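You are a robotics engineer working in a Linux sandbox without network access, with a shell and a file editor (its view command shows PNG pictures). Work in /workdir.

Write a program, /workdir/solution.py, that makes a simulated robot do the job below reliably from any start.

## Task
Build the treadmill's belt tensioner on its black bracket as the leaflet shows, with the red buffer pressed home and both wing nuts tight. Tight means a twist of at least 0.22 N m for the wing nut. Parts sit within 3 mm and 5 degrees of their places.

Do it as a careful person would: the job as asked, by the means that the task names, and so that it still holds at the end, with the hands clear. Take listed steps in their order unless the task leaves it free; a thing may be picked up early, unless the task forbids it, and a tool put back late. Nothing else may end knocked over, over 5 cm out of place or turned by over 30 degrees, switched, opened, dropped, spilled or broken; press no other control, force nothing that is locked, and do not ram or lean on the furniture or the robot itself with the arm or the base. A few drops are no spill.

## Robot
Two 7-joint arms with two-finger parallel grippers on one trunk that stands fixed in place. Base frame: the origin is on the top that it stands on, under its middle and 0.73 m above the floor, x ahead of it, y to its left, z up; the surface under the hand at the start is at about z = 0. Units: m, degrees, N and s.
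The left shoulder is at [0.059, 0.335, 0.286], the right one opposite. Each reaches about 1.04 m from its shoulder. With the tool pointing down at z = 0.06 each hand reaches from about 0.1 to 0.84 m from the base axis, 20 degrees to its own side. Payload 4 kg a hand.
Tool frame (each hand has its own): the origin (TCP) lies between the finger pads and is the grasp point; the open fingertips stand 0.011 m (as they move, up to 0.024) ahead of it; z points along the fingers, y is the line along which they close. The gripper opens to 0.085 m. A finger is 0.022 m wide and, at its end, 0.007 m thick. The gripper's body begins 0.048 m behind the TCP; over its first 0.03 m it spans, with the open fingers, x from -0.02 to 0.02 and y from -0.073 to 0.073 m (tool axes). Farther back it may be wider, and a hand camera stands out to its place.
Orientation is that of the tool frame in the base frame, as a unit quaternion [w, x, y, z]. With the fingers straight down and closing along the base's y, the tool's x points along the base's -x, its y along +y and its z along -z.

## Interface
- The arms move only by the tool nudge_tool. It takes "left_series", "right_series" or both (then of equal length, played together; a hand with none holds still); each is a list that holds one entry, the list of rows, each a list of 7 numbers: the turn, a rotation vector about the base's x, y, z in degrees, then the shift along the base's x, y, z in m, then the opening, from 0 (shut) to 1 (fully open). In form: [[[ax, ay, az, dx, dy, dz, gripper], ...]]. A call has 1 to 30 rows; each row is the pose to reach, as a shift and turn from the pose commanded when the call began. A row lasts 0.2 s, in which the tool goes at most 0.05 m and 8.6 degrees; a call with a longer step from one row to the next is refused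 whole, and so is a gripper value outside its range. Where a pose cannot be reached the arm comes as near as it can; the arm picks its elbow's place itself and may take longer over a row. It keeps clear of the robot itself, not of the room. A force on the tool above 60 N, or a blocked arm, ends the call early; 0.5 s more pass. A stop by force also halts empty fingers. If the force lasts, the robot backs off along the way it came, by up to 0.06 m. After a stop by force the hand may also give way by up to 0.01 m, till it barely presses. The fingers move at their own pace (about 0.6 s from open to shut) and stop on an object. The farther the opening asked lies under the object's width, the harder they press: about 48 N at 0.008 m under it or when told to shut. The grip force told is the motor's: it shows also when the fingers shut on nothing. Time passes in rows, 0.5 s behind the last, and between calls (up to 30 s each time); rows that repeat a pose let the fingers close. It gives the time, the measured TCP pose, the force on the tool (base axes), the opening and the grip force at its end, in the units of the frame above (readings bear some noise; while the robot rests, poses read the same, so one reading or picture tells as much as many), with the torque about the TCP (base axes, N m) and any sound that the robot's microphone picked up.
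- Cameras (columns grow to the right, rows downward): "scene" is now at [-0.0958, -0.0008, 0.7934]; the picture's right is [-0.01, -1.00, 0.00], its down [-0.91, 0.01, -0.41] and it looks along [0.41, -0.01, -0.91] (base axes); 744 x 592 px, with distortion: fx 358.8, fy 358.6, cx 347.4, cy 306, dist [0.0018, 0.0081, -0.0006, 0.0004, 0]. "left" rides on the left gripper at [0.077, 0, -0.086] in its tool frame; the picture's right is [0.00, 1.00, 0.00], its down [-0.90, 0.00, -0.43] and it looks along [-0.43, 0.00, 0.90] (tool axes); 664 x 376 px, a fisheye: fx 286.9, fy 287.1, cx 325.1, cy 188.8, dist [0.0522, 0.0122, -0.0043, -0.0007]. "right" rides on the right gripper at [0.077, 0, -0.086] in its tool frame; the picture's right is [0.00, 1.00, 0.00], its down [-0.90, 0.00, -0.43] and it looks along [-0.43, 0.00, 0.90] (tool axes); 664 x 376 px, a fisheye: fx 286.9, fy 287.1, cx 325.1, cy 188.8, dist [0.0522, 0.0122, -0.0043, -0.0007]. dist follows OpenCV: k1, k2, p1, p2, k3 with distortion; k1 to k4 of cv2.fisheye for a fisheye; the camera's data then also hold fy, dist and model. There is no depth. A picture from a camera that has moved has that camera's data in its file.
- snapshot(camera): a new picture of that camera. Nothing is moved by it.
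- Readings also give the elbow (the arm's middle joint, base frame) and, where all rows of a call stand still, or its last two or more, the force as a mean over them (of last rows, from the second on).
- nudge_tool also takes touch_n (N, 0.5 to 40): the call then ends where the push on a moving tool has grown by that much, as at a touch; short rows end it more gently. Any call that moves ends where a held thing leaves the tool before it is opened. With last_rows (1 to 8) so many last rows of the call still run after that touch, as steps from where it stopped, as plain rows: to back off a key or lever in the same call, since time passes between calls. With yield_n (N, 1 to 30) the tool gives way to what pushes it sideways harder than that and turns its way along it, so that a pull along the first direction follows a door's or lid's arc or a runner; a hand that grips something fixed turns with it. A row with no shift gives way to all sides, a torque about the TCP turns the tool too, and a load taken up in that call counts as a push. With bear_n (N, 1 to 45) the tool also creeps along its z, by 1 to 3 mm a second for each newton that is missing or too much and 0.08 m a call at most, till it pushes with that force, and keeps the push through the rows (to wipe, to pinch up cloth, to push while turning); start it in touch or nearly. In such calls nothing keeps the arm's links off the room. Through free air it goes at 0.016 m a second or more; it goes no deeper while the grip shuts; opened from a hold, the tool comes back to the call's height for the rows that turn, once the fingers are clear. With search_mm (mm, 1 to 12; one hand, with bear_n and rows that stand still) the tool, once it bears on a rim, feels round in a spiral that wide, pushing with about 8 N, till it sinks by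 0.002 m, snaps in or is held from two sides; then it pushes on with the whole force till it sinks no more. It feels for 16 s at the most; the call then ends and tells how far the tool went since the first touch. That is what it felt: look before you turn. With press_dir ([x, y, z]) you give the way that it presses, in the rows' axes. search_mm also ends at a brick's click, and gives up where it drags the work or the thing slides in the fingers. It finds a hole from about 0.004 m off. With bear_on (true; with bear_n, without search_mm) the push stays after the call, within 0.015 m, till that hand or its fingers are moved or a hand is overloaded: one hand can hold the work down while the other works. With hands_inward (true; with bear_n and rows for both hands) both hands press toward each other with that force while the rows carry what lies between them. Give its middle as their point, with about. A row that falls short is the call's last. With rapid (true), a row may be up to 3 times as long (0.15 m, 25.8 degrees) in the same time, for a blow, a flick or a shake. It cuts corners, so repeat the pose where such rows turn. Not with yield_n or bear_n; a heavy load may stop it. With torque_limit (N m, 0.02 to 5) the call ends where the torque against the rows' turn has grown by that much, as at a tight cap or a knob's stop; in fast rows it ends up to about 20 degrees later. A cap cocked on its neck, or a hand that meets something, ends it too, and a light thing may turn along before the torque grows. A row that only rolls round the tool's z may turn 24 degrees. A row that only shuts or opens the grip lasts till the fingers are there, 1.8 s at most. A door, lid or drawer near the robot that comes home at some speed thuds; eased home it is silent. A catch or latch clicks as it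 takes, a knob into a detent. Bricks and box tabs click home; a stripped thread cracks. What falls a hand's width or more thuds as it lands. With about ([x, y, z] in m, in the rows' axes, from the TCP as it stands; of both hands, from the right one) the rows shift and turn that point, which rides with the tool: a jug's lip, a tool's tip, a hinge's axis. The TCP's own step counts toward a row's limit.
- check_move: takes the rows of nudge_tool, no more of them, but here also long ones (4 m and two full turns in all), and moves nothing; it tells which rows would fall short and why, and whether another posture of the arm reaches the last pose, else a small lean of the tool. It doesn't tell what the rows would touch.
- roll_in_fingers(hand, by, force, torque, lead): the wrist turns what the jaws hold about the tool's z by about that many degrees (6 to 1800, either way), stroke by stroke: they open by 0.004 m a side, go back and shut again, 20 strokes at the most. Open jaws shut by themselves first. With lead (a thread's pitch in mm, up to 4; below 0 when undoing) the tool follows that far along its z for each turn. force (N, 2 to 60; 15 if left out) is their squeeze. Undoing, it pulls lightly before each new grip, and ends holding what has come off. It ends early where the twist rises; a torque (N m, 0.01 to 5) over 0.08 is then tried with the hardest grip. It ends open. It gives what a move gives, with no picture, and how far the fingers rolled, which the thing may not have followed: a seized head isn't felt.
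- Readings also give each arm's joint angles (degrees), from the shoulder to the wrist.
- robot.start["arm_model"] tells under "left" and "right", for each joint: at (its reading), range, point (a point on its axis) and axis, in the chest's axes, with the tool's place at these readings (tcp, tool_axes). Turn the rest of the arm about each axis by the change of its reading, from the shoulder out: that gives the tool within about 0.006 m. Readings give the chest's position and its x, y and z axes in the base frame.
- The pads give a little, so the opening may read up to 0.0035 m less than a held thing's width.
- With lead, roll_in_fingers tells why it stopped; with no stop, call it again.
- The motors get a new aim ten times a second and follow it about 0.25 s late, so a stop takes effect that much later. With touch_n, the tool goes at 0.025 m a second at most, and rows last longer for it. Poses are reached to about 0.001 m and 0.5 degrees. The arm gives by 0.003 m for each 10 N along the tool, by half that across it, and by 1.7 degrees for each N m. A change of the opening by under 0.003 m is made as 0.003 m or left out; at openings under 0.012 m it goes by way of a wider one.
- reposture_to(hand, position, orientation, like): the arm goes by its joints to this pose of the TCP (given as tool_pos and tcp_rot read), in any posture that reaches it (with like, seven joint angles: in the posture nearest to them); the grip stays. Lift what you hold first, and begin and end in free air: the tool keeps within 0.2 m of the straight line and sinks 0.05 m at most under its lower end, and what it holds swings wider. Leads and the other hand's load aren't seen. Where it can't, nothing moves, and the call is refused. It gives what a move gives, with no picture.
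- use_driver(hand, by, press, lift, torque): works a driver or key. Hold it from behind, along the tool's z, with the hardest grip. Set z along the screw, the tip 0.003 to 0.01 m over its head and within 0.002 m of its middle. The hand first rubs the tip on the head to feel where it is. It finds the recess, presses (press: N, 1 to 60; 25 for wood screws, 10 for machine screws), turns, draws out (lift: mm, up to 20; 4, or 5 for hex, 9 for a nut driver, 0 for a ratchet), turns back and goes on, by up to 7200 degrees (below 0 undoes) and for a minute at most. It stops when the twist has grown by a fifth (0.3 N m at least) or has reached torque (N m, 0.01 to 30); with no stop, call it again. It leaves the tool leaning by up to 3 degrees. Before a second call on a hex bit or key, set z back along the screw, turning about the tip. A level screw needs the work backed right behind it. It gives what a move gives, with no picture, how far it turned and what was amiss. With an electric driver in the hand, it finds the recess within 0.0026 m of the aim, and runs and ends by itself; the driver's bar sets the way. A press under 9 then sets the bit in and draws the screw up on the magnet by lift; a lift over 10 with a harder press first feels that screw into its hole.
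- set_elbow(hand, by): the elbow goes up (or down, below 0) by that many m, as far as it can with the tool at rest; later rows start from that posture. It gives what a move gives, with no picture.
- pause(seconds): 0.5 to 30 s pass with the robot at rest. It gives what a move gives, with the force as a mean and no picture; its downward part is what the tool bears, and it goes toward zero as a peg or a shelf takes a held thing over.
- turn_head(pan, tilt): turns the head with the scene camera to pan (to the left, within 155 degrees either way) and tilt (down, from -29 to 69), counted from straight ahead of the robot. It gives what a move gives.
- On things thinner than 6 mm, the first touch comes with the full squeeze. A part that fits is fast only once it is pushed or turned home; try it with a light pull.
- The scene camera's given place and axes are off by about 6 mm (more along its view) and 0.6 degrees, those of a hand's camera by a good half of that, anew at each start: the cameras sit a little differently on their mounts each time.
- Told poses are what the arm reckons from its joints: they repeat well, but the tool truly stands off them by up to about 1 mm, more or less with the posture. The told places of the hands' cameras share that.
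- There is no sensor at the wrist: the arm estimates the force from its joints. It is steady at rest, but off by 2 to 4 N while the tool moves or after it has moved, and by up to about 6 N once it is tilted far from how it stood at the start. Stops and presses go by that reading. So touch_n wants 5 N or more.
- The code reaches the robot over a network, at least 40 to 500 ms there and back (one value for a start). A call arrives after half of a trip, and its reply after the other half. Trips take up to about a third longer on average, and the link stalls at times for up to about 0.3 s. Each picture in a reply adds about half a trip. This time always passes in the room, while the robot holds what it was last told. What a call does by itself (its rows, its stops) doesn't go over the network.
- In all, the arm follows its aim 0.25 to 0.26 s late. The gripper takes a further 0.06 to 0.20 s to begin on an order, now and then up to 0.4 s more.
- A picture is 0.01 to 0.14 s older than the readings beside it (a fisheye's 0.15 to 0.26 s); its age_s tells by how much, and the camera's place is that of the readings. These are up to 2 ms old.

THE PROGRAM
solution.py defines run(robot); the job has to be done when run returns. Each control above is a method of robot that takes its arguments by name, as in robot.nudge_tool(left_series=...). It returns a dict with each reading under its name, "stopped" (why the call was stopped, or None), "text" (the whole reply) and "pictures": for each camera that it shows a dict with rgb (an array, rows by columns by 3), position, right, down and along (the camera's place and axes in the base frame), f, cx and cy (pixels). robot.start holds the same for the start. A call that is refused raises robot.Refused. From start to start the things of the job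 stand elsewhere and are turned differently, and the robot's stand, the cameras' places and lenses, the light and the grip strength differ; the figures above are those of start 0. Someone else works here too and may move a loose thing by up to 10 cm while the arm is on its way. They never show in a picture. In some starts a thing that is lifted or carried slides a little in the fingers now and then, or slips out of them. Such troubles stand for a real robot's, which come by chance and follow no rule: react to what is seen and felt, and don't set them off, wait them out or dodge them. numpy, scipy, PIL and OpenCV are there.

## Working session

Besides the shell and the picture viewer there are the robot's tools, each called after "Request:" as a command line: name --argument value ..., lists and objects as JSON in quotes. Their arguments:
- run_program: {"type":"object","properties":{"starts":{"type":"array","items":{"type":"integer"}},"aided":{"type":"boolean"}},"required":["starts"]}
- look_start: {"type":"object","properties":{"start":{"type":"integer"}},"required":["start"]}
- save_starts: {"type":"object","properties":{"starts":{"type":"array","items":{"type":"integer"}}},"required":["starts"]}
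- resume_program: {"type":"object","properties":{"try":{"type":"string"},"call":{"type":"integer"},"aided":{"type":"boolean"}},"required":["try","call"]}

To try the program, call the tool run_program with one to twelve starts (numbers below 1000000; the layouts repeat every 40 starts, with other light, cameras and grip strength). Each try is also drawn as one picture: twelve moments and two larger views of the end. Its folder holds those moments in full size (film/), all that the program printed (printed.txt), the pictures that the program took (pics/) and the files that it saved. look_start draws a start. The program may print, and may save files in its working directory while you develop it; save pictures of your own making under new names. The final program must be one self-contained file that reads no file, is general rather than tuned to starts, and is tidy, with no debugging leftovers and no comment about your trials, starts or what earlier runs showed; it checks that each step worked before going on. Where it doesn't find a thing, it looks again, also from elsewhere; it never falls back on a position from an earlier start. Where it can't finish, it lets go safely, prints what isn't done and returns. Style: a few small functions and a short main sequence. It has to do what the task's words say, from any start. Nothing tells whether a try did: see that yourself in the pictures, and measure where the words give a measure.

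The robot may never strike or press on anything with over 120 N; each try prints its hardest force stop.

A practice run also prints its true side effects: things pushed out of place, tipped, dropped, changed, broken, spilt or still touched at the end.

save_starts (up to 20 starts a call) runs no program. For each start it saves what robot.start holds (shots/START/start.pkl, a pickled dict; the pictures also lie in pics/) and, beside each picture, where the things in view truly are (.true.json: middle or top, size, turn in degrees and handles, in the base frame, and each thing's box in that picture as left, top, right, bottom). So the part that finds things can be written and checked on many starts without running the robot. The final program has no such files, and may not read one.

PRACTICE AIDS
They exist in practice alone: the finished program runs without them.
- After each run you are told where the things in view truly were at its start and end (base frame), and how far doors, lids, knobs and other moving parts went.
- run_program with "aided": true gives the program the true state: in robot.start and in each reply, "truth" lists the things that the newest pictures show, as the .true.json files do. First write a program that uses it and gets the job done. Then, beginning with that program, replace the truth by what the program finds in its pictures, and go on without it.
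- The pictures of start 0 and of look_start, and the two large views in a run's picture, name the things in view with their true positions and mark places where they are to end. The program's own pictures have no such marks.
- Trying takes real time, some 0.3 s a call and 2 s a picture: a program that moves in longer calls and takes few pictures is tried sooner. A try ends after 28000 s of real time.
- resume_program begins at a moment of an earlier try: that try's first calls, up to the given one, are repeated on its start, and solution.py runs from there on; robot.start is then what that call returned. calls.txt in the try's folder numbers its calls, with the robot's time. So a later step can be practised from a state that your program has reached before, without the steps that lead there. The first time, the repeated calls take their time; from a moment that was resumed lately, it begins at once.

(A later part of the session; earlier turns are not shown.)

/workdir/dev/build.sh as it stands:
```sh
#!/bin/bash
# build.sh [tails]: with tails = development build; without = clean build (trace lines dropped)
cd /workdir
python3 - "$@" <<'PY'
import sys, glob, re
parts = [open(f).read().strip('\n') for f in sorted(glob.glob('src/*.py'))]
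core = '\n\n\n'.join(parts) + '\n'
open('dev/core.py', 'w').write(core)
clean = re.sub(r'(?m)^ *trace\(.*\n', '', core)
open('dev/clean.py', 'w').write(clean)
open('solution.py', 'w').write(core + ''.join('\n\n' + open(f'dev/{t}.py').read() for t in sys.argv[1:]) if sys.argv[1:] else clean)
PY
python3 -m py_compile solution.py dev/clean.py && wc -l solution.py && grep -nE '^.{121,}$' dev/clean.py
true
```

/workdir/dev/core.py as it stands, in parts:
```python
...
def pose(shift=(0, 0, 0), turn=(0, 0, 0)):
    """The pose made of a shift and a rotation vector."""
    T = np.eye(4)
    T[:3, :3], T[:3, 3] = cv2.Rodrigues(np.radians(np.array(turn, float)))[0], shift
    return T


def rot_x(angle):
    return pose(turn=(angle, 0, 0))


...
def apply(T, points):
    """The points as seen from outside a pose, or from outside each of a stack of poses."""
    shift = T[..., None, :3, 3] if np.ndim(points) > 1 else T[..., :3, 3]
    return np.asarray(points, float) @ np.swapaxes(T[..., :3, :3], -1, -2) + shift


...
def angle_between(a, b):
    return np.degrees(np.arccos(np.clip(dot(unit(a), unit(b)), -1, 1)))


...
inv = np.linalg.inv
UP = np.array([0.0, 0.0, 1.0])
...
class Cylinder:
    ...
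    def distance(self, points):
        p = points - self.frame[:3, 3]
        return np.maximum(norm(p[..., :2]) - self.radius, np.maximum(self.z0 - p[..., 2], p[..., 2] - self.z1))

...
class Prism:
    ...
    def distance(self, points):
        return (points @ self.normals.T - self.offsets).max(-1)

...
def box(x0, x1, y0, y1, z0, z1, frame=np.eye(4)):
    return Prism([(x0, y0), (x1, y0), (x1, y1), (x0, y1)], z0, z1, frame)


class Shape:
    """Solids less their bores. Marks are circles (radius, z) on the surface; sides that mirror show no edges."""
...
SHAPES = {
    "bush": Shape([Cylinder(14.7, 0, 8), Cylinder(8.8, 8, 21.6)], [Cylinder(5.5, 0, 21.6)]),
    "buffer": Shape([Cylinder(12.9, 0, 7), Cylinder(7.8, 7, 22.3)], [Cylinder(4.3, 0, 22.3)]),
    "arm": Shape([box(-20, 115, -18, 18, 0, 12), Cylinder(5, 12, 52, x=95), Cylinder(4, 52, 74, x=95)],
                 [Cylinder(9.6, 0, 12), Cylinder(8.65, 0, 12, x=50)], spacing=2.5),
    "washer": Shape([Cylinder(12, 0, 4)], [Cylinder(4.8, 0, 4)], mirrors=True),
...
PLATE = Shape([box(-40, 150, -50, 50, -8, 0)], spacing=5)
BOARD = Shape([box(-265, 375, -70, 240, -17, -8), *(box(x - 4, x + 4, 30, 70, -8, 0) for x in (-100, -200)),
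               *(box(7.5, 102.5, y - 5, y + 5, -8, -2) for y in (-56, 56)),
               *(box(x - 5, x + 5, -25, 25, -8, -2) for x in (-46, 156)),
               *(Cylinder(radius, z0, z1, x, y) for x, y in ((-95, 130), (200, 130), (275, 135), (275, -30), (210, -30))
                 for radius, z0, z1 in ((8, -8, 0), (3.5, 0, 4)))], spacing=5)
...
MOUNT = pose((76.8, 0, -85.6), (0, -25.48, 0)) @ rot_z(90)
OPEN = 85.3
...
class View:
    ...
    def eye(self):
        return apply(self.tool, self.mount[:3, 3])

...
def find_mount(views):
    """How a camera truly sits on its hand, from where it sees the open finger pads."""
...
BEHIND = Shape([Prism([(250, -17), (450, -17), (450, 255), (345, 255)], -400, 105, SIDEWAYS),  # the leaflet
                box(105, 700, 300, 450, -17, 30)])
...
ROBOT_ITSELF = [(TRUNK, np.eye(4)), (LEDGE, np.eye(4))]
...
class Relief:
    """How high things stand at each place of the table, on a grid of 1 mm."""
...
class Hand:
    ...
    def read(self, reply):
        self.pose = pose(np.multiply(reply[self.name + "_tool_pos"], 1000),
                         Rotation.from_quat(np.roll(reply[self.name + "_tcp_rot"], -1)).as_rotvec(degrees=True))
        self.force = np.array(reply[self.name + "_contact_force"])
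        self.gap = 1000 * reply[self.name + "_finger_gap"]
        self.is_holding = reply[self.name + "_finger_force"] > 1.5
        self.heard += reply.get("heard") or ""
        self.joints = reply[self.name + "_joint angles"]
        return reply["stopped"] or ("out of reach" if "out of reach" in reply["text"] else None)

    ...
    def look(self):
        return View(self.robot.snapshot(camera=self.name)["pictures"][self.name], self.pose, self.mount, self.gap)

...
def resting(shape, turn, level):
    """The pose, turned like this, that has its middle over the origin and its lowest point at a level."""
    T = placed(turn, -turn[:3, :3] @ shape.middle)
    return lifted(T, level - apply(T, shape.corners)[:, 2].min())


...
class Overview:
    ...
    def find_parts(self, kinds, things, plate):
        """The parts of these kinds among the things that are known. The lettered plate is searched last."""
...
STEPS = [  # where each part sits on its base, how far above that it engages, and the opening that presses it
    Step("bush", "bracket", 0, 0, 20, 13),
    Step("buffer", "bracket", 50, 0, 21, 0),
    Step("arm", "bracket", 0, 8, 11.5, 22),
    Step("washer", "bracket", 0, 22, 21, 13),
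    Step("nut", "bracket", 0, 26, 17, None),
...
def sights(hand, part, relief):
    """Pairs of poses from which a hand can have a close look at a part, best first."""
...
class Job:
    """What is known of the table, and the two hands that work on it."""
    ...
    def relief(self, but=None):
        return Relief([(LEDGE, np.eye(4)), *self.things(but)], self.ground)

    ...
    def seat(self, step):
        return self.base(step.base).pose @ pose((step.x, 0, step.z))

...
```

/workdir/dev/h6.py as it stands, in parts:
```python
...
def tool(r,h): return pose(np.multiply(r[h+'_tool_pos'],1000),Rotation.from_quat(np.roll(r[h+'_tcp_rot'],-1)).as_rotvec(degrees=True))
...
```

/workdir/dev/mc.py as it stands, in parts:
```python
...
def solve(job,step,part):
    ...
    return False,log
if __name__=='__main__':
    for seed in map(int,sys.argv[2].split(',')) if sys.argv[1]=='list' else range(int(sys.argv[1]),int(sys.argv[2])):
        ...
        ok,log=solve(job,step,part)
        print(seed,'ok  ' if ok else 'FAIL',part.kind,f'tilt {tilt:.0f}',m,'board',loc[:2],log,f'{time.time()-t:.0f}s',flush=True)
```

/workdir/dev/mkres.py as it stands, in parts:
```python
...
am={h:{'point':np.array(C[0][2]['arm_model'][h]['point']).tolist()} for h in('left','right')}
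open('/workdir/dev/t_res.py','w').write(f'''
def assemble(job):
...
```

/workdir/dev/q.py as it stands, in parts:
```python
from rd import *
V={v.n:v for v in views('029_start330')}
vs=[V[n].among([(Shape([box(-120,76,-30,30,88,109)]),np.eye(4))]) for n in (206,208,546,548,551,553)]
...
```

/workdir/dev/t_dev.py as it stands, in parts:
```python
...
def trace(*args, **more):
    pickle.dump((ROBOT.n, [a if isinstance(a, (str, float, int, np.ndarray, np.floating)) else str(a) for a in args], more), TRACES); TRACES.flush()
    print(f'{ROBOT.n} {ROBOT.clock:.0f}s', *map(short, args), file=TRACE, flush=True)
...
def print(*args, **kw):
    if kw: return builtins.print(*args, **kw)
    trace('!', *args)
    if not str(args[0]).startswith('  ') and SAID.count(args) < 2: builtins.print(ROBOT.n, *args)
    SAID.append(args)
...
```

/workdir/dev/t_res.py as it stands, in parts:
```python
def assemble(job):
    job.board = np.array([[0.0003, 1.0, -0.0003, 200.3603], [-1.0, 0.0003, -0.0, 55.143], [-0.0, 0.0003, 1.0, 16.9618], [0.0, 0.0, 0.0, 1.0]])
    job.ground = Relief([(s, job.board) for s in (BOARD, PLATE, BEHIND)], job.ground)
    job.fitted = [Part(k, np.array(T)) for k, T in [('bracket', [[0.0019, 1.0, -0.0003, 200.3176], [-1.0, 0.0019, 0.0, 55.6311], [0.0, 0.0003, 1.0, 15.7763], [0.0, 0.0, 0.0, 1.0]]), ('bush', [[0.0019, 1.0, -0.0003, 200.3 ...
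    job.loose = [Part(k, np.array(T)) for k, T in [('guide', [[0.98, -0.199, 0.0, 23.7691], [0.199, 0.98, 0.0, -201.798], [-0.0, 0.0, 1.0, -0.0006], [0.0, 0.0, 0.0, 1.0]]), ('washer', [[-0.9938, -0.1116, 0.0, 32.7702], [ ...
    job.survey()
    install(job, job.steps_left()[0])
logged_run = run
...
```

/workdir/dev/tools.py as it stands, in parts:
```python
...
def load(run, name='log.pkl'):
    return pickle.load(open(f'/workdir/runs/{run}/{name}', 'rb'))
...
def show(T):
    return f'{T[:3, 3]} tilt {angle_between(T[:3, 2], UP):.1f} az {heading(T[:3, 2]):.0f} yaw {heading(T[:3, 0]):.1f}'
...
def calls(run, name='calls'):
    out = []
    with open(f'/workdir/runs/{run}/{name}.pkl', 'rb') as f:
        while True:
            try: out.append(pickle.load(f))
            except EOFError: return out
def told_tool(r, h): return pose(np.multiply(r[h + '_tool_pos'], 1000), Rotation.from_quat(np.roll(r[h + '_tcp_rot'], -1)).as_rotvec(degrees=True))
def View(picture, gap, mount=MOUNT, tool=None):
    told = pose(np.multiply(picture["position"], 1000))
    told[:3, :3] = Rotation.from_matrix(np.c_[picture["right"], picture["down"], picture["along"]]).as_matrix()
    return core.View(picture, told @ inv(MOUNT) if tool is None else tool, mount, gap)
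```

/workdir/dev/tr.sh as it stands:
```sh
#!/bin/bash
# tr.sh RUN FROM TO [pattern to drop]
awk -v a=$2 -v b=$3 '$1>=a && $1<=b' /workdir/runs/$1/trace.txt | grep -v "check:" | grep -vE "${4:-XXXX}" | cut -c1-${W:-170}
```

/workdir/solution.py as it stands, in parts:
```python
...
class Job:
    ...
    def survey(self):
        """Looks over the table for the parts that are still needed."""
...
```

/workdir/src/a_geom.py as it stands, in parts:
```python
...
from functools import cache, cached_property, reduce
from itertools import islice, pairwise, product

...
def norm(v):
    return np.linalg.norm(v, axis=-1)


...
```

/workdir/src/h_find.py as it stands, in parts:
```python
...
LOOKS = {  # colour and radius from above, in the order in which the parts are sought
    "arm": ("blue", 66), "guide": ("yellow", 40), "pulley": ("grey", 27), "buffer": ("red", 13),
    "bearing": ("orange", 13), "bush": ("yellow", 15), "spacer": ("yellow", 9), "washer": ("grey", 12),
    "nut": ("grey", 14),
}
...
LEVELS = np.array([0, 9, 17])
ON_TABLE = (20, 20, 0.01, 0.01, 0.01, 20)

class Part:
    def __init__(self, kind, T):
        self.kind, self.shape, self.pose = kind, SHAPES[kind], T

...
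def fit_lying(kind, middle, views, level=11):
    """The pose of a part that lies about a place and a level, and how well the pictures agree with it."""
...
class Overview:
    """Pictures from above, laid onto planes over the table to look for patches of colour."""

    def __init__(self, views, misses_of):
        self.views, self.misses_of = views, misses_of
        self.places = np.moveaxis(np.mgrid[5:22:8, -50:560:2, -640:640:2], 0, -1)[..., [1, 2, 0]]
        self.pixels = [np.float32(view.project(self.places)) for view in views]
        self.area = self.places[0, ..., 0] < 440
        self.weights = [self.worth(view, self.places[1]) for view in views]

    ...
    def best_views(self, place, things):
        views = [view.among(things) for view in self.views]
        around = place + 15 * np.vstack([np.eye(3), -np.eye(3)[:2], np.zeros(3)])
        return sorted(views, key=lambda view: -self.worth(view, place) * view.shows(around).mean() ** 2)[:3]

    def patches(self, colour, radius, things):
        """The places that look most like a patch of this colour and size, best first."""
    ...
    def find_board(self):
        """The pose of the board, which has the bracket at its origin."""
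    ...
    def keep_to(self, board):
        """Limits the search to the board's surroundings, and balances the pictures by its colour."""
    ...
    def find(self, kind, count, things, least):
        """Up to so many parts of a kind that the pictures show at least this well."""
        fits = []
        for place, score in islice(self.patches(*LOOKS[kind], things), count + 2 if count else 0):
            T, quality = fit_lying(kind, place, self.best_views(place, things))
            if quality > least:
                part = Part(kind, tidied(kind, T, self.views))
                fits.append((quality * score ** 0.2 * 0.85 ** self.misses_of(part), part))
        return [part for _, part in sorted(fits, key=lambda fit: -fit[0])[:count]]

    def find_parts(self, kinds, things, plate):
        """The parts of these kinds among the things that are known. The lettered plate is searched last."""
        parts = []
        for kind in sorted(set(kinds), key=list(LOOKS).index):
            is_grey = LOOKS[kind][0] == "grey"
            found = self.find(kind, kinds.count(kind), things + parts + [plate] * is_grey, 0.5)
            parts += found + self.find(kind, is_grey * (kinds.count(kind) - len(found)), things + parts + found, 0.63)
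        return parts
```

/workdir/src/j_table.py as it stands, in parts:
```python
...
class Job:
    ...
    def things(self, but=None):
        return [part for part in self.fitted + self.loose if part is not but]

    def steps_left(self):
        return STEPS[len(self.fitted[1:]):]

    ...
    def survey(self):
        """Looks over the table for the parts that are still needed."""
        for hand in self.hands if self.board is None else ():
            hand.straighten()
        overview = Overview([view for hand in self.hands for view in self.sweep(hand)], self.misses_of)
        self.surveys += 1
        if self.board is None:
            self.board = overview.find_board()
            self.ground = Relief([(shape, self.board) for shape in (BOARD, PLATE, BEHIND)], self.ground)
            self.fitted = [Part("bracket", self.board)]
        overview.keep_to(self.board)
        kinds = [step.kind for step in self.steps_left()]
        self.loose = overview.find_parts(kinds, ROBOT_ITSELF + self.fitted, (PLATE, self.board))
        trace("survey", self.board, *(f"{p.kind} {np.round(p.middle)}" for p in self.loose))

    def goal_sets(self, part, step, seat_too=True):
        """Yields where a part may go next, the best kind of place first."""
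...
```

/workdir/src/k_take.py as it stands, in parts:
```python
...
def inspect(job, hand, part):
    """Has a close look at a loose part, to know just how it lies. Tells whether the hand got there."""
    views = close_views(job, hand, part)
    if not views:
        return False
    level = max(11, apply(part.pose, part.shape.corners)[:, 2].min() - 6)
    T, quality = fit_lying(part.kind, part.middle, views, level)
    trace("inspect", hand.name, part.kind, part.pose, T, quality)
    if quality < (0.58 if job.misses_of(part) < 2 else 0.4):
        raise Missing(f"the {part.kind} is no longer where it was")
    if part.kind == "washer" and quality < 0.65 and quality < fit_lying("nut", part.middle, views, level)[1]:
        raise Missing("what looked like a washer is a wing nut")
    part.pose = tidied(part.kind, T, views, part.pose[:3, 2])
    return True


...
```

```bash
cd /workdir; export OMP_NUM_THREADS=1; python3 - <<'E'
s=open('/workdir/src/h_find.py').read()
s=s.replace('''            T, quality = fit_lying(kind, place, self.best_views(place, things))
''','''            T, quality = fit_lying(kind, place, self.best_views(place, things), self.places[1, 0, 0, 2] - 2)
''')
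s=s.replace('''            parts += found + self.find(kind, is_grey * (kinds.count(kind) - len(found)), things + parts + found, 0.63)
        return parts
''','''            parts += found + self.find(kind, is_grey * (kinds.count(kind) - len(found)), things + parts + found, 0.63)
        return parts

    def above(self, arm):
        """The same pictures, laid onto planes over the swing arm, where a dropped part may have landed."""
        overview = Overview(self.views, self.misses_of, 41)
        overview.area = box(15, 115, -30, 30, -99, 99).distance(apply(inv(arm.pose), self.places[0])) < 0
        return overview
''')
s=s.replace('''    def __init__(self, views, misses_of):
        self.views, self.misses_of = views, misses_of
        self.places = np.moveaxis(np.mgrid[5:22:8, -50:560:2, -640:640:2], 0, -1)[..., [1, 2, 0]]
''','''    def __init__(self, views, misses_of, level=11):
        self.views, self.misses_of, self.level = views, misses_of, level
        self.places = np.moveaxis(np.mgrid[-6:11:8, -50:560:2, -640:640:2], 0, -1)[..., [1, 2, 0]] + (0, 0, level)
''').replace('self.places[1, 0, 0, 2] - 2)','self.level)')
open('/workdir/src/h_find.py','w').write(s)
E
dev/build.sh t_log t_dev; cat > dev/e66.py <<'E'
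from tools import *
import glob,json,os,re
from PIL import Image
D='/workdir/runs/034_start370/pics/'
F=sorted((int(os.path.basename(f).split('_')[0]),os.path.basename(f)[:-4]) for f in glob.glob(D+'*.png') if 'scene' not in f)
def view(name,told):
    p=json.load(open(D+name+'.json')); p['rgb']=np.array(Image.open(D+name+'.png').convert('RGB'))
    M=np.eye(4); M[:3,:3]=np.c_[p['right'],p['down'],p['along']]; M[:3,3]=np.multiply(p['position'],1000)
    u,_,vt=np.linalg.svd(M[:3,:3]); M[:3,:3]=u@vt
    v=View(p,M@inv(told),MOUNT,OPEN); v.name=name; return v
V=[view(n,MOUNT) for i,n in F if i>0]
high=[v for v in V if 262<v.tool[2,3]<290]
sets=[];cur=[]
for v in high:
    if cur and int(v.name.split('_')[0])-int(cur[-1].name.split('_')[0])>8: sets.append(cur);cur=[]
    cur.append(v)
sets.append(cur)
sets=[s for s in sets if len(s)>=7]
mounts={h:find_mount([v for v in sets[0] if h in v.name]) for h in('left','right')}
for v in V: v.mount=mounts[v.name.split('_')[1]]
m=[m for c,a,m in calls('029_start330','trace') if a[0]=='fetch' and c<=539][-1]
if __name__=='__main__':
  for s in sets:
    n=int(s[0].name.split('_')[0]); ov=Overview(s,lambda p:0)
    if n<30: board=ov.find_board(); print(show(board)); continue
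    if n<300 or n>1250: continue
    ov.keep_to(board)
    k=4 if n<500 else 10
    fitted=[Part('bracket',board)]
    for st in STEPS[:k-1]: fitted.append(Part(st.kind,next(p for p in fitted if p.kind==st.base).pose@pose((st.x,0,st.z))))
    arm=fitted[3]; things=ROBOT_ITSELF+fitted[4:]
    t=time.time(); top=ov.above(arm); out=[]
    for kind in ('washer','nut','spacer','bearing','pulley'):
        for place,score in islice(top.patches(*LOOKS[kind],things),3):
            T,q=fit_lying(kind,place,top.best_views(place,things),41); out.append(f'{kind} {apply(T,SHAPES[kind].middle).round()} t{angle_between(T[:3,2],UP):.0f} s{score:.2f} q{q:.2f}')
    print(n,len(s),f'{time.time()-t:.0f}s',' | '.join(out))
E
dev/py e66.py
```

```text
1782 solution.py/workdir/dev/core.py:283: RuntimeWarning: invalid value encountered in sqrt
  return np.sqrt(57.1 ** 2 - (gap / 2 - 4.9) ** 2) - 32.7
Traceback (most recent call last):
AttributeError: 'list' object has no attribute 'ndim'

During handling of the above exception, another exception occurred:

Traceback (most recent call last):
  File "/workdir/dev/e66.py", line 11, in <module>
    V=[view(n,MOUNT) for i,n in F if i>0]
       ~~~~^^^^^^^^^
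  File "/workdir/dev/e66.py", line 10, in view
    v=View(p,M@inv(told),MOUNT,OPEN); v.name=name; return v
  File "/workdir/dev/tools.py", line 38, in View
    return core.View(picture, told @ inv(MOUNT) if tool is None else tool, mount, gap)
           ~~~~~~~~~^^^^^^^^^^^^^^^^^^^^^^^^^^^^^^^^^^^^^^^^^^^^^^^^^^^^^^^^^^^^^^^^^^
  File "/workdir/dev/core.py", line 299, in __init__
    self.tool, self.mount, self.blockers = tool, mount, [(fingers(gap), tool)]
                                                          ~~~~~~~^^^^^
  File "/workdir/dev/core.py", line 292, in fingers
    return Shape([Prism(outline, -half, half, rot_z(a) @ SIDEWAYS) for half, outline in outlines for a in (0, 180)])
                  ~~~~~^^^^^^^^^^^^^^^^^^^^^^^^^^^^^^^^^^^^^^^^^^^
  File "/workdir/dev/core.py", line 165, in __init__
    self.low, self.high = (apply(frame, [(x, y, z) for x, y in outline]) for z in (z0, z1))
    ^^^^^^^^^^^^^^^^^^^
  File "/workdir/dev/core.py", line 165, in <genexpr>
    self.low, self.high = (apply(frame, [(x, y, z) for x, y in outline]) for z in (z0, z1))
                           ~~~~~^^^^^^^^^^^^^^^^^^^^^^^^^^^^^^^^^^^^^^^^
  File "/workdir/dev/core.py", line 55, in apply
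    shift = T[..., None, :3, 3] if np.ndim(points) > 1 else T[..., :3, 3]
                                   ~~~~~~~^^^^^^^^
ValueError: setting an array element with a sequence. The requested array has an inhomogeneous shape after 2 dimensions. The detected shape was (4, 3) + inhomogeneous part.
```

```bash
cd /workdir; export OMP_NUM_THREADS=1; sed -i 's/v=View(p,M@inv(told),MOUNT,OPEN)/v=core.View(p,M@inv(told),MOUNT,OPEN)/' dev/e66.py; timeout 500 dev/py e66.py
```

```text
[199.67  55.69  16.97] tilt 0.0 az 178 yaw -90.1
348 8 11s washer [195.  17.  38.] t0 s0.59 q0.88 | washer [181. -24.  57.] t0 s0.54 q0.48 | washer [178.  14.  50.] t0 s0.46 q0.53 | nut [195.   9.  35.] t90 s0.56 q0.56 | nut [173. -24.  41.] t117 s0.51 q0.51 | nut [171.  -4.  36.] t116 s0.28 q0.55 | pulley [198.   7.  56.] t31 s0.37 q0.39 | pulley [173. -22.  75.] t25 s0.25 q0.32
384 8 11s washer [195.  17.  39.] t12 s0.60 q0.86 | washer [172. -32.  39.] t52 s0.52 q0.48 | washer [170.  26.  44.] t28 s0.45 q0.49 | nut [195.   9.  34.] t90 s0.55 q0.53 | nut [192. -49.  39.] t90 s0.50 q0.39 | nut [171. -10.  43.] t90 s0.35 q0.46 | pulley [195.   1.  54.] t25 s0.37 q0.34 | pulley [178. -23.  56.] t90 s0.24 q0.32
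421 8 11s washer [196.  17.  40.] t13 s0.55 q0.85 | washer [169.  -9.  32.] t0 s0.46 q0.50 | washer [186.  15.  35.] t0 s0.41 q0.53 | nut [195.   9.  36.] t90 s0.52 q0.57 | nut [172. -20.  40.] t117 s0.42 q0.53 | nut [173.  18.  44.] t117 s0.30 q0.56 | pulley [197.   5.  59.] t33 s0.38 q0.39 | pulley [180. -42.  54.] t90 s0.19 q0.41
1010 8 11s washer [196.  16.  38.] t0 s0.57 q0.85 | washer [172.  -1.  40.] t43 s0.45 q0.51 | washer [196.  16.  39.] t8 s0.44 q0.85 | nut [174.  25.  42.] t121 s0.57 q0.55 | nut [174.  -5.  43.] t119 s0.38 q0.53 | nut [199.   8.  37.] t90 s0.27 q0.58 | pulley [197.  14.  54.] t35 s0.44 q0.45
1046 8 11s washer [196.  16.  38.] t10 s0.57 q0.84 | washer [169.  -8.  34.] t0 s0.42 q0.51 | washer [170.  25.  44.] t30 s0.37 q0.50 | nut [197.   7.  34.] t90 s0.53 q0.57 | nut [170. -13.  41.] t114 s0.35 q0.56 | nut [167.  25.  35.] t112 s0.25 q0.54 | pulley [193.  17.  53.] t23 s0.42 q0.41
1079 8 11s washer [191.   3.  33.] t15 s0.53 q0.61 | washer [176. -11.  42.] t48 s0.49 q0.56 | washer [197.  15.  40.] t13 s0.44 q0.85 | nut [181.  22.  53.] t136 s0.56 q0.52 | nut [172.   3.  42.] t115 s0.43 q0.56 | nut [178.  26.  32.] t121 s0.35 q0.59 | pulley [196.  18.  55.] t34 s0.43 q0.41
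1113 8 11s washer [196.  16.  38.] t6 s0.55 q0.85 | washer [185.  14.  29.] t25 s0.46 q0.52 | washer [172.  -0.  43.] t27 s0.39 q0.50 | nut [174.  25.  42.] t122 s0.56 q0.53 | nut [174.  -3.  43.] t121 s0.36 q0.54 | nut [200.  16.  40.] t0 s0.26 q0.50 | pulley [197.  15.  55.] t36 s0.44 q0.46
1148 8 10s washer [196.  16.  38.] t0 s0.58 q0.79 | washer [174.  -5.  38.] t37 s0.43 q0.49 | washer [176.  25.  38.] t27 s0.35 q0.51 | nut [197.   7.  33.] t90 s0.53 q0.55 | nut [170. -12.  39.] t123 s0.35 q0.54 | nut [168.  26.  34.] t112 s0.24 q0.53 | pulley [195.   3.  56.] t23 s0.42 q0.43
1183 8 11s washer [191.   3.  33.] t16 s0.52 q0.60 | washer [185. -13.  32.] t29 s0.47 q0.48 | washer [197.  16.  40.] t12 s0.43 q0.86 | nut [193.  15.  41.] t90 s0.54 q0.52 | nut [172.   4.  41.] t115 s0.41 q0.56 | nut [175.  39.  42.] t90 s0.29 q0.56 | pulley [196.  20.  53.] t32 s0.43 q0.41
1217 8 10s washer [196.  16.  38.] t0 s0.56 q0.85 | washer [171.   4.  41.] t27 s0.41 q0.51 | washer [173.  23.  36.] t0 s0.38 q0.56 | nut [174.  24.  42.] t119 s0.57 q0.55 | nut [175.   0.  45.] t117 s0.35 q0.53 | nut [198.   7.  37.] t90 s0.26 q0.59 | pulley [197.  15.  55.] t36 s0.44 q0.45
```

```bash
cd /workdir; export OMP_NUM_THREADS=1; python3 - <<'E'
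s=open('/workdir/src/j_table.py').read()
s=s.replace('''        kinds = [step.kind for step in self.steps_left()]
        self.loose = overview.find_parts(kinds, ROBOT_ITSELF + self.fitted, (PLATE, self.board))
''','''        kinds = [step.kind for step in self.steps_left()]
        stack = list(dropwhile(lambda part: part.kind != "arm", self.fitted))
        self.loose = overview.above(stack[0]).find(kinds[0], 1, ROBOT_ITSELF + stack[1:], 0.68) if stack else []
        self.loose += overview.find_parts(kinds[len(self.loose):], ROBOT_ITSELF + self.things(), (PLATE, self.board))
''')
open('/workdir/src/j_table.py','w').write(s)
s=open('/workdir/src/a_geom.py').read()
s=s.replace('import islice,','import dropwhile, islice,')
open('/workdir/src/a_geom.py','w').write(s)
s=open('/workdir/src/k_take.py').read()
s=s.replace('''    level = max(11, apply(part.pose, part.shape.corners)[:, 2].min() - 6)
''','''    bottom = apply(part.pose, part.shape.corners)[:, 2].min()
    level = 11 if bottom < 24 else bottom + 3
''')
open('/workdir/src/k_take.py','w').write(s)
E
dev/build.sh t_log t_dev; cat > dev/e67.py <<'E'
from tools import *
import glob,os
def tool(r,h): return pose(np.multiply(r[h+'_tool_pos'],1000),Rotation.from_quat(np.roll(r[h+'_tcp_rot'],-1)).as_rotvec(degrees=True))
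for d in sorted(glob.glob('/workdir/runs/02[5679]_start*'))[int(sys.argv[1])::2]:
    run=os.path.basename(d); Tr=calls(run,'trace')
    todo=[]
    for i,(c,a,m) in enumerate(Tr):
        if a[0]=='survey':
            f=next(((a2,m2) for c2,a2,m2 in Tr[i:] if a2[0]=='fetch'),None)
            if f and len(f[1]['fitted'])>3: todo.append((c,f[0][1],f[1]))
    if not todo: continue
    C=calls(run); S=[(i,a['camera'],r) for i,(n,a,r) in enumerate(C) if n=='snapshot']
    mk=lambda h,r,mt: core.View(r['pictures'][h],tool(r,h),mt,1000*r[h+'_finger_gap'])
    mounts={h:find_mount([mk(h,r,MOUNT) for i,hh,r in S[:8] if hh==h]) for h in('left','right')}
    for c,kind,m in todo[:2]:
        ov=Overview([mk(h,r,mounts[h]) for i,h,r in [s for s in S if s[0]<=c][-8:]],lambda p:0); ov.keep_to(m['board'])
        fitted=[Part(k,T) for k,T in m['fitted']]; top=ov.above(fitted[3]); things=ROBOT_ITSELF+fitted[4:]; out=[]
        for place,score in islice(top.patches(*LOOKS[kind],things),3):
            T,q=fit_lying(kind,place,top.best_views(place,things),41); out.append(f'{apply(inv(fitted[3].pose)@T,SHAPES[kind].middle).round()} q{q:.2f}')
        print(run,c,len(fitted),kind,' | '.join(out),flush=True)
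E
(timeout 400 dev/py e67.py 0 > /tmp/e67a.txt 2>&1 &); timeout 400 dev/py e67.py 1 > /tmp/e67b.txt 2>&1; sleep 25; cat /tmp/e67a.txt /tmp/e67b.txt
```

```text
1785 solution.py
Traceback (most recent call last):
  File "/workdir/dev/e67.py", line 14, in <module>
    mounts={h:find_mount([mk(h,r,MOUNT) for i,hh,r in S[:8] if hh==h]) for h in('left','right')}
                          ~~^^^^^^^^^^^
  File "/workdir/dev/e67.py", line 13, in <lambda>
    mk=lambda h,r,mt: core.View(r['pictures'][h],tool(r,h),mt,1000*r[h+'_finger_gap'])
                                                 ~~~~^^^^^
  File "/workdir/dev/e67.py", line 3, in tool
    def tool(r,h): return pose(np.multiply(r[h+'_tool_pos'],1000),Rotation.from_quat(np.roll(r[h+'_tcp_rot'],-1)).as_rotvec(degrees=True))
                                           ~^^^^^^^^^^^^^^^
KeyError: 'left_tool_pos'
Traceback (most recent call last):
  File "/workdir/dev/e67.py", line 14, in <module>
    mounts={h:find_mount([mk(h,r,MOUNT) for i,hh,r in S[:8] if hh==h]) for h in('left','right')}
                          ~~^^^^^^^^^^^
  File "/workdir/dev/e67.py", line 13, in <lambda>
    mk=lambda h,r,mt: core.View(r['pictures'][h],tool(r,h),mt,1000*r[h+'_finger_gap'])
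                                                 ~~~~^^^^^
  File "/workdir/dev/e67.py", line 3, in tool
    def tool(r,h): return pose(np.multiply(r[h+'_tool_pos'],1000),Rotation.from_quat(np.roll(r[h+'_tcp_rot'],-1)).as_rotvec(degrees=True))
                                           ~^^^^^^^^^^^^^^^
KeyError: 'left_tool_pos'
```

```bash
cd /workdir; export OMP_NUM_THREADS=1; cat > dev/e68.py <<'E'
from mc import *
m=[m for c,a,m in calls('029_start330','trace') if a[0]=='fetch' and c<=539][-1]
for k,kind,tilt in ((4,'washer',0),(10,'washer',0),(5,'nut',90),(11,'nut',90),(6,'spacer',0),(6,'spacer',90),(7,'bearing',0),(9,'bearing',0)):
    job=Job(R); job.board=m['board']; job.ground=Relief([(s,job.board) for s in (BOARD,PLATE,BEHIND)],job.ground)
    job.fitted=[Part(a,T) for a,T in m['fitted']]; job.fitted.append(Part('washer',job.seat(STEPS[9]))); job.fitted=job.fitted[:k]
    step=job.steps_left()[0]; assert step.kind==kind
    part=Part(kind,pose((197,15,0))@resting(SHAPES[kind],rot_x(tilt),39.3)); job.loose=[part]
    print(k,kind,tilt,[len(sights(h,part,job.relief())) for h in job.hands],solve(job,step,part),flush=True)
E
timeout 300 dev/py e68.py
```

```text
4 washer 0 [205, 197] (True, ' r25:0>0')
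10 washer 0 [205, 197] (True, ' r25:0>0')
5 nut 90 [215, 206] (True, ' l39:0>63 r16:0>0')
11 nut 90 [215, 206] (True, ' l39:0>63 r16:0>0')
6 spacer 0 [214, 206] (True, ' r18:0>0')
6 spacer 90 [225, 213] (True, ' l18:20>43 r18:0>0')
7 bearing 0 [211, 202] (True, ' r30:0>0')
9 bearing 0 [211, 202] (True, ' r30:0>0')
```

```bash
cd /workdir; export OMP_NUM_THREADS=1; python3 - <<'E'
s=open('/workdir/dev/e67.py').read()
s=s.replace("S=[(i,a['camera'],r) for i,(n,a,r) in enumerate(C) if n=='snapshot']","S=[(i,a['camera'],dict(next(q for _,_,q in C[i::-1] if isinstance(q,dict) and 'left_tool_pos' in q),pictures=r['pictures'])) for i,(n,a,r) in enumerate(C) if n=='snapshot']")
open('/workdir/dev/e67.py','w').write(s)
E
timeout 450 dev/py e67.py 0 > /tmp/e67a.txt 2>&1 & timeout 450 dev/py e67.py 1 > /tmp/e67b.txt 2>&1; wait; cat /tmp/e67a.txt /tmp/e67b.txt
```

```text
025_start202 395 7 bearing 
025_start220 224 5 nut [109. -27.  18.] q0.41 | [ 36. -26.  24.] q0.52 | [ 63. -25.  16.] q0.58
025_start220 268 5 nut [ 76. -29.  12.] q0.50 | [ 42. -30.  11.] q0.54 | [ 59. -28.  15.] q0.55
025_start235 796 11 nut [ 64. -25.  42.] q0.55 | [ 46. -28.  21.] q0.57 | [82. -9. 37.] q0.74
025_start235 824 11 nut [ 61. -30.   9.] q0.55 | [ 23. -30.   8.] q0.61 | [114. -30.  18.] q0.51
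025_start237 596 11 nut [ 22. -27.  30.] q0.53 | [ 57. -29.  14.] q0.50 | [115. -20.  36.] q0.62
026_start162 570 11 nut [ 39. -28.  12.] q0.52 | [ 59. -24.  39.] q0.56
026_start235 220 5 nut [ 91. -27.  33.] q0.45 | [ 69. -29.  16.] q0.53 | [ 32. -28.  16.] q0.52
026_start235 614 11 nut [62. -9. 11.] q0.53 | [ 25. -32.  16.] q0.53
026_start263 281 5 nut [ 47. -25.  24.] q0.50 | [ 53. -28.  14.] q0.50 | [ 87. -10.  34.] q0.43
026_start263 673 11 nut [ 40. -30.  20.] q0.52 | [ 49. -27.  15.] q0.53
027_start281 238 5 nut [ 22. -26.  18.] q0.50 | [ 62. -26.  20.] q0.49 | [ 90. -14.  38.] q0.42
027_start290 509 10 washer [ 27. -25.  12.] q0.53 | [ 65. -30.  20.] q0.51 | [ 55. -21.  19.] q0.51
027_start290 544 10 washer [ 18. -26.  21.] q0.55 | [ 42. -22.  32.] q0.52 | [ 68. -25.  17.] q0.63
027_start294 475 8 pulley [ 54. -19.  53.] q0.33
027_start294 753 12 guide 
027_start302 329 6 spacer 
029_start330 201 4 washer [ 75. -29.  22.] q0.51 | [ 28. -30.  21.] q0.51 | [ 64. -24.  15.] q0.50
029_start338 234 5 nut [ 90. -26.  24.] q0.44 | [ 19. -33.  14.] q0.53 | [ 69. -27.  17.] q0.49
029_start343 263 5 nut [ 48. -27.  18.] q0.50 | [ 58. -27.  15.] q0.49 | [ 83. -26.  29.] q0.47
029_start343 433 6 spacer 
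029_start355 236 5 nut [ 33. -27.  15.] q0.51 | [ 69. -27.  16.] q0.53 | [ 93. -26.  28.] q0.47
029_start357 803 12 guide 
025_start212 337 6 spacer 
025_start229 720 12 guide 
025_start238 568 11 nut [ 68. -30.  24.] q0.53 | [ 24. -27.  16.] q0.51
026_start218 205 4 washer [ 30. -27.  11.] q0.47 | [ 75. -26.  10.] q0.46 | [ 94. -30.  28.] q0.38
026_start253 342 6 spacer 
026_start253 723 12 guide 
027_start289 311 5 nut [ 74. -23.  16.] q0.48 | [ 40. -25.  20.] q0.47 | [ 46. -28.  19.] q0.47
027_start289 628 10 washer [ 48. -25.  25.] q0.49 | [ 32. -13.  36.] q0.47 | [ 66. -27.  12.] q0.48
027_start313 765 12 guide 
029_start334 598 11 nut [ 30. -26.  30.] q0.50 | [ 56. -27.  17.] q0.46
029_start334 641 11 nut [ 42. -25.  30.] q0.48 | [ 44. -27.  17.] q0.51
029_start353 234 4 washer [ 75. -31.  25.] q0.48 | [ 22. -23.  35.] q0.45 | [ 95. -30.  29.] q0.35
029_start353 322 5 nut [ 17. -26.  14.] q0.54 | [ 55. -22.  36.] q0.53 | [ 89. -22.  33.] q0.47
029_start359 589 7 bearing 
029_start359 822 7 bearing 
```

```bash
cd /workdir; export OMP_NUM_THREADS=1; cat > dev/e69.py <<'E'
from tools import *
run='025_start235'; C=calls(run); Tr=calls(run,'trace')
m=next(m for c,a,m in Tr if a[0]=='fetch' and c>=796); arm=m['fitted'][3][1]
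print('candidate',apply(arm,(82,-9,37)).round())
seen={}
for n,a,r in C[760:830]:
    if isinstance(r,dict):
        for t in r.get('truth') or []:
            if any(k in t['name'] for k in('nut','pulley','washer','arm','bearing')): seen[(t['name'],tuple(np.round(np.multiply(t['centre'],1000))))]=1
for k in seen: print(k[0],np.array(k[1]))
E
dev/py e69.py; W=150 dev/tr.sh 025_start235 740 830 'peck|aside' | head -30
```

```text
candidate [241.  24.  62.]
swing arm [250.  56.  62.]
thick washer [252. 104.  41.]
ball bearing [248.   9.  54.]
idler pulley [248.   9.  63.]
ball bearing [248.   8.  73.]
thick washer [247.   8.  79.]
wing nut [252. 104.  53.]
wing nut [256.  21.  96.]
ball bearing [248.   9.  53.]
idler pulley [247.   8.  63.]
ball bearing [247.   8.  73.]
wing nut [261.   4.  96.]
ball bearing [247.   9.  54.]
wing nut [261.   3.  96.]
swing arm [250.  57.  62.]
ball bearing [248.   9.  73.]
thick washer [248.  10.  79.]
wing nut [236.  17.  96.]
wing nut [238.  23.  89.]
thick washer [248.   9.  79.]
wing nut [202.  84.  24.]
swing arm [251.  57.  62.]
ball bearing [249.   9.  54.]
idler pulley [249.  10.  63.]
ball bearing [249.   9.  73.]
thick washer [249.  10.  79.]
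757 1415s nut <-3.3,-0.5,-0.0 0.0,-0.0,19.7> 0.33
761 1424s stroke 93.74 86.26 15.80 2.1,-1.7,3.0 0.5,-0.1,-0.0 0.9,-0.5,7.8 8.00 None 
765 1438s stroke 0.00 180.00 15.20 -0.4,-2.8,2.5 0.4,-0.1,-0.1 -0.6,-0.1,7.6 7.70 None 
770 1451s ! nut: the wing nut is not on its thread
796 1494s survey <251.8,104.2,17.0 0.0,-0.0,-89.9> guide [ 339. -188.   40.]
796 1494s fetch nut
796 1494s ! nut: no nut is to be seen
824 1558s survey <251.8,104.2,17.0 0.0,-0.0,-89.9> guide [ 339. -188.   40.] nut [  78. -297.    4.]
824 1558s fetch nut
```

```bash
cd /workdir; export OMP_NUM_THREADS=1; python3 - <<'E'
s=open('/workdir/src/h_find.py').read()
a=s.index('    def above(self, arm):')
s=s[:a]+'''    def find_landed(self, kind, fitted):
        """Yields parts of a kind that have been dropped onto the assembly."""
        for k, base in enumerate(fitted):
            if base.kind in LANDINGS:
                middle = apply(base.pose, LANDINGS[base.kind])
                overview = Overview(self.views, self.misses_of, middle[2])
                overview.area = norm((self.places[0] - middle)[..., :2]) < 40
                yield from overview.find(kind, 1, ROBOT_ITSELF + fitted[k + 1:], 0.7)
'''
s=s.replace('''ON_TABLE = (20,''','''LANDINGS = {"arm": (52, 0, 16), "pulley": (0, 0, 32)}
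ON_TABLE = (20,''')
open('/workdir/src/h_find.py','w').write(s)
s=open('/workdir/src/j_table.py').read()
a=s.index('        stack = list(dropwhile'); b=s.index('        trace("survey"')
s=s[:a]+'''        self.loose = list(overview.find_landed(kinds[0], self.fitted))
        self.loose += overview.find_parts(kinds, ROBOT_ITSELF + self.things(), (PLATE, self.board))
'''+s[b:]
open('/workdir/src/j_table.py','w').write(s)
s=open('/workdir/src/a_geom.py').read()
s=s.replace('import dropwhile, islice,','import islice,')
open('/workdir/src/a_geom.py','w').write(s)
s=open('/workdir/dev/e67.py').read()
a=s.index("        fitted=[Part")
s=s[:a]+'''        fitted=[Part(k,T) for k,T in m['fitted']]; out=[]
        for kd in {kind}|({'washer','nut'} if len(fitted)==11 else set()):
          F=fitted[:10] if kd=='washer' and len(fitted)==11 else fitted
          for k,base in enumerate(F):
            if base.kind not in LANDINGS: continue
            mid=apply(base.pose,LANDINGS[base.kind]); top=Overview(ov.views,lambda p:0,mid[2]); top.area=norm((ov.places[0]-mid)[...,:2])<40; things=ROBOT_ITSELF+F[k+1:]
            R=[fit_lying(kd,place,top.best_views(place,things),mid[2]) for place,score in islice(top.patches(*LOOKS[kd],things),3)]
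            if R: T,q=max(R,key=lambda r:r[1]); out.append(f'{kd}@{base.kind} {(apply(T,SHAPES[kd].middle)-mid).round()} q{q:.2f}')
        print(run,c,len(fitted),kind,' | '.join(out),flush=True)
'''
s=s.replace("02[5679]","02[45679]").replace("todo[:2]","todo[:3]")
open('/workdir/dev/e67.py','w').write(s)
E
dev/build.sh t_log t_dev; timeout 550 dev/py e67.py 0 > /tmp/e67a.txt 2>&1 & timeout 550 dev/py e67.py 1 > /tmp/e67b.txt 2>&1; wait; cat /tmp/e67a.txt /tmp/e67b.txt | grep -E "q0|Error" | tr -s ' ' | sed 's/_start/:/'
```

```text
1788 solution.py
024:200 425 8 pulley pulley@arm [-17. -12. 35.] q0.33
025:220 224 5 nut nut@arm [-25. -17. 0.] q0.56
025:220 268 5 nut nut@arm [-31. -8. -6.] q0.54
025:235 796 11 nut washer@arm [-28. -13. -5.] q0.56 | washer@pulley [-4. -5. -7.] q0.61 | nut@arm [-28. 8. 4.] q0.58 | nut@pulley [ 1. -18. -8.] q0.47
025:235 824 11 nut washer@arm [-27. 0. -6.] q0.61 | washer@pulley [9. 6. 1.] q0.54 | nut@arm [-27. 22. 3.] q0.61 | nut@pulley [18. -4. -7.] q0.52
025:235 857 11 nut washer@arm [-27. -11. -6.] q0.58 | washer@pulley [19. 3. 16.] q0.44 | nut@arm [-19. -44. 21.] q0.74 | nut@pulley [-11. 11. -9.] q0.50
025:237 596 11 nut washer@arm [-40. -8. -5.] q0.51 | washer@pulley [-2. -1. -3.] q0.76 | nut@arm [-39. 1. 0.] q0.54 | nut@pulley [-3. 16. -5.] q0.56
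026:162 570 11 nut washer@arm [-19. -33. -1.] q0.58 | washer@pulley [ 18. -13. 21.] q0.60 | nut@arm [-16. -27. 22.] q0.63 | nut@pulley [20. -7. 9.] q0.55
026:235 220 5 nut nut@arm [-41. -13. -1.] q0.56
026:235 614 11 nut washer@arm [-26. -2. -3.] q0.50 | washer@pulley [ 8. 10. -1.] q0.54 | nut@arm [-32. 27. 2.] q0.53 | nut@pulley [5. 1. 1.] q0.64
026:263 281 5 nut nut@arm [-36. -5. -4.] q0.53
026:263 673 11 nut washer@arm [-25. 3. -3.] q0.52 | washer@pulley [ 3. -9. -5.] q0.64 | nut@arm [-28. 2. -6.] q0.57 | nut@pulley [15. 12. -2.] q0.56
027:281 238 5 nut nut@arm [-26. 25. 2.] q0.49
027:290 509 10 washer washer@arm [-16. -34. 4.] q0.59 | washer@pulley [11. -4. 8.] q0.53
027:290 544 10 washer washer@arm [-21. 20. 21.] q0.55 | washer@pulley [ 1. 10. 5.] q0.58
027:290 577 10 washer washer@arm [-16. -36. 1.] q0.66 | washer@pulley [-12. 34. -6.] q0.47
027:294 475 8 pulley pulley@arm [-20. -11. 31.] q0.36
029:330 201 4 washer washer@arm [-25. 17. -4.] q0.53
029:338 234 5 nut nut@arm [-27. -17. 2.] q0.51
029:343 263 5 nut nut@arm [-38. 5. 2.] q0.56
029:343 758 11 nut washer@arm [-32. 3. 6.] q0.61 | washer@pulley [ 18. -14. 19.] q0.54 | nut@arm [-22. -28. 13.] q0.60 | nut@pulley [18. 2. -6.] q0.53
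029:355 236 5 nut nut@arm [-27. -17. 1.] q0.54
024:180 563 11 nut nut@arm [-29. 19. -3.] q0.53 | nut@pulley [-6. 16. -7.] q0.53 | washer@arm [-33. 24. -8.] q0.55 | washer@pulley [ 1. 8. -5.] q0.67
024:217 257 5 nut nut@arm [-28. 23. -3.] q0.52
024:219 526 11 nut nut@arm [-19. -33. 21.] q0.60 | nut@pulley [21. 8. 11.] q0.52 | washer@arm [-35. -10. -9.] q0.58 | washer@pulley [-24. 24. 3.] q0.44
025:238 568 11 nut nut@arm [-18. -37. 20.] q0.79 | nut@pulley [19. -2. -2.] q0.59 | washer@arm [-31. -13. 9.] q0.57 | washer@pulley [ 6. 35. 9.] q0.50
026:218 205 4 washer washer@arm [-27. -5. -4.] q0.50
027:289 311 5 nut nut@arm [-28. -14. -6.] q0.50
027:289 628 10 washer washer@arm [-28. -6. -5.] q0.52 | washer@pulley [13. 4. 19.] q0.55
027:313 765 12 guide guide@pulley [12. 6. 5.] q0.42
029:334 598 11 nut nut@arm [-40. 6. 0.] q0.55 | nut@pulley [ 11. -14. -9.] q0.55 | washer@arm [-38. -10. -2.] q0.54 | washer@pulley [18. 0. 19.] q0.58
029:334 641 11 nut nut@arm [-40. 10. -3.] q0.58 | nut@pulley [ 0. -19. -4.] q0.54 | washer@arm [-35. -11. -2.] q0.51 | washer@pulley [ 3. -9. -3.] q0.61
029:353 234 4 washer washer@arm [-31. -10. -3.] q0.51
029:353 322 5 nut nut@arm [-26. 24. -0.] q0.55
029:353 397 5 nut nut@arm [-25. -17. 3.] q0.53
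```

```bash
cd /workdir; export OMP_NUM_THREADS=1; python3 - <<'E'
s=open('/workdir/src/h_find.py').read()
a=s.index('    def find_landed(self')
s=s[:a]+'''    def find_landed(self, kind, arm, things):
        """The parts of a kind that have been dropped onto the swing arm."""
        overview = Overview(self.views, self.misses_of, apply(arm.pose, LANDING.middle)[2])
        overview.area = LANDING.distance(apply(inv(arm.pose), overview.places[1])) < 8
        parts = overview.find(kind, 1, things, 0.7)
        return [part for part in parts if LANDING.distance(apply(inv(arm.pose), part.middle)) < 0]
'''
s=s.replace('''LANDINGS = {"arm": (52, 0, 16), "pulley": (0, 0, 32)}
''','''LANDING = Shape([box(15, 80, -22, 22, 8, 25)])  # holds the middle of a part that lies on the swing arm
''')
open('/workdir/src/h_find.py','w').write(s)
s=open('/workdir/src/j_table.py').read()
a=s.index('        self.loose = list(overview.find_landed'); b=s.index('        self.loose += overview')
s=s[:a]+'''        stack = list(dropwhile(lambda part: part.kind != "arm", self.fitted))
        self.loose = overview.find_landed(kinds[0], stack[0], ROBOT_ITSELF + stack[1:]) if stack else []
'''+s[b:]
open('/workdir/src/j_table.py','w').write(s)
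s=open('/workdir/src/a_geom.py').read()
s=s.replace('import islice,','import dropwhile, islice,')
open('/workdir/src/a_geom.py','w').write(s)
s=open('/workdir/dev/e67.py').read()
a=s.index("        fitted=[Part")
s=s[:a]+'''        fitted=[Part(k,T) for k,T in m['fitted']]
        print(run,c,kind,[p.middle.round() for p in ov.find_landed(kind,fitted[3],ROBOT_ITSELF+fitted[4:])],flush=True)
'''
open('/workdir/dev/e67.py','w').write(s)
s=open('/workdir/dev/e66.py').read()
a=s.index("    t=time.time(); top=")
s=s[:a]+'''    print(n,[(p.middle.round()) for p in ov.find_landed('washer',arm,things)],flush=True)
'''
open('/workdir/dev/e66.py','w').write(s)
E
dev/build.sh t_log t_dev; (timeout 400 dev/py e67.py 0 > /tmp/e67a.txt 2>&1; timeout 100 dev/py e66.py > /tmp/e66.txt 2>&1) & timeout 500 dev/py e67.py 1 > /tmp/e67b.txt 2>&1; wait; echo "surveys checked: $(cat /tmp/e67a.txt /tmp/e67b.txt | wc -l); with a find:"; cat /tmp/e67a.txt /tmp/e67b.txt | grep -v '\[\]'; cat /tmp/e66.txt
```

```text
1787 solution.py
surveys checked: 49; with a find:
[199.67  55.69  16.97] tilt 0.0 az 178 yaw -90.1
348 [array([195.,  17.,  38.])]
384 [array([196.,  17.,  39.])]
421 [array([196.,  17.,  40.])]
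1010 [array([196.,  16.,  38.])]
1046 [array([196.,  16.,  37.])]
1079 [array([197.,  15.,  40.])]
1113 [array([196.,  16.,  38.])]
1148 [array([196.,  16.,  37.])]
1183 []
1217 [array([196.,  16.,  38.])]
```

```bash
cd /workdir; export OMP_NUM_THREADS=1; sed -n '336,340p' runs/034_start370/calls.txt; python3 - <<'E'
s=open('/workdir/dev/t_res.py').read()
s=s.replace("    job.survey()\n","    job.fitted, job.loose = job.fitted[:4], []\n    job.survey()\n")
open('/workdir/dev/t_res.py','w').write(s)
E
dev/build.sh t_log t_dev t_res
```

```text
336 701.9 s nudge_tool
337 702.4 s snapshot
338 704.6 s nudge_tool
339 705.1 s snapshot
340 706.4 s check_move
1809 solution.py
```

Request:
resume_program --try "034_start370" --call 338 --aided true

```text
start 370: the program ran to its end; ended at 831 s after 64 calls; force stops 0; side effects: none; picture: runs/035_start370/film.png
truly, at the start (base frame, m): pivot bush middle [0.108, 0.058, 0.011], turned -82.0 degrees; swing arm middle [0.227, 0.22, 0.05], turned -54.0 degrees; thick washer middle [0.33, 0.15, 0.019], turned -90.0 degrees; axle spacer middle [0.118, -0.02, 0.006], turned -161.0 degrees; ball bearing middle [0.17, -0.22, 0.022], turned -90.0 degrees; idler pulley middle [0.249, -0.187, 0.023], turned 113.0 degrees; ball bearing middle [0.335, -0.22, 0.022], turned -90.0 degrees; thick washer middle [0.33, -0.145, 0.019], turned -90.0 degrees; belt guide middle [0.023, -0.202, 0.031], turned -168.0 degrees; stop buffer middle [0.135, 0.252, 0.021], turned -45.0 degrees; wing nut middle [0.352, 0.093, 0.017], turned -164.0 degrees; wing nut middle [0.343, -0.095, 0.017], turned -36.0 degrees; tensioner leaflet middle [0.55, 0.2, 0.133], turned -90.0 degrees; peg tin middle [0.56, -0.21,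 0.02], turned -90.0 degrees; peg middle [0.54, -0.3, 0.008], turned -6.0 degrees; tensioner parts board middle [0.285, 0.0, 0.011], turned -90.0 degrees
truly, at the end (base frame, m): pivot bush middle [0.2, 0.056, 0.028], turned 6.0 degrees; swing arm middle [0.201, 0.009, 0.062], turned -90.0 degrees; thick washer middle [0.2, 0.056, 0.041], turned -63.0 degrees; axle spacer middle [0.118, -0.02, 0.006], turned -161.0 degrees; ball bearing middle [0.17, -0.22, 0.022], turned -90.0 degrees; idler pulley middle [0.249, -0.187, 0.023], turned 113.0 degrees; ball bearing middle [0.335, -0.22, 0.022], turned -90.0 degrees; thick washer middle [0.33, -0.145, 0.019], turned -90.0 degrees; belt guide middle [0.023, -0.202, 0.031], turned -168.0 degrees; stop buffer middle [0.2, 0.006, 0.029], turned 23.0 degrees; wing nut middle [0.35, 0.093, 0.017], turned -164.0 degrees; wing nut middle [0.341, -0.094, 0.017], turned -36.0 degrees; teal t-shirt middle [0.482, -0.678, 0.022], its own corners (two of the hem, then the upper outer ends) [[0.524, -0.698, 0.001], [0.489, -0.664, 0.022], [0.566, -0.745, 0.003], [0.514, -0.604, 0.001]], the middle of its top edge [0.382, -0.756, 0.004], 24% lying open; serviette middle [0.04, -0.773, 0.017], its own corners [[0.043, -0.704, 0.003], [-0.029, -0.76, 0.001], [0.02, -0.909, 0.001], [0.12, -0.77, 0.001]], 34% lying open
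64 Not done: nut, spacer, bearing, pulley, bearing, washer, nut, guide
```

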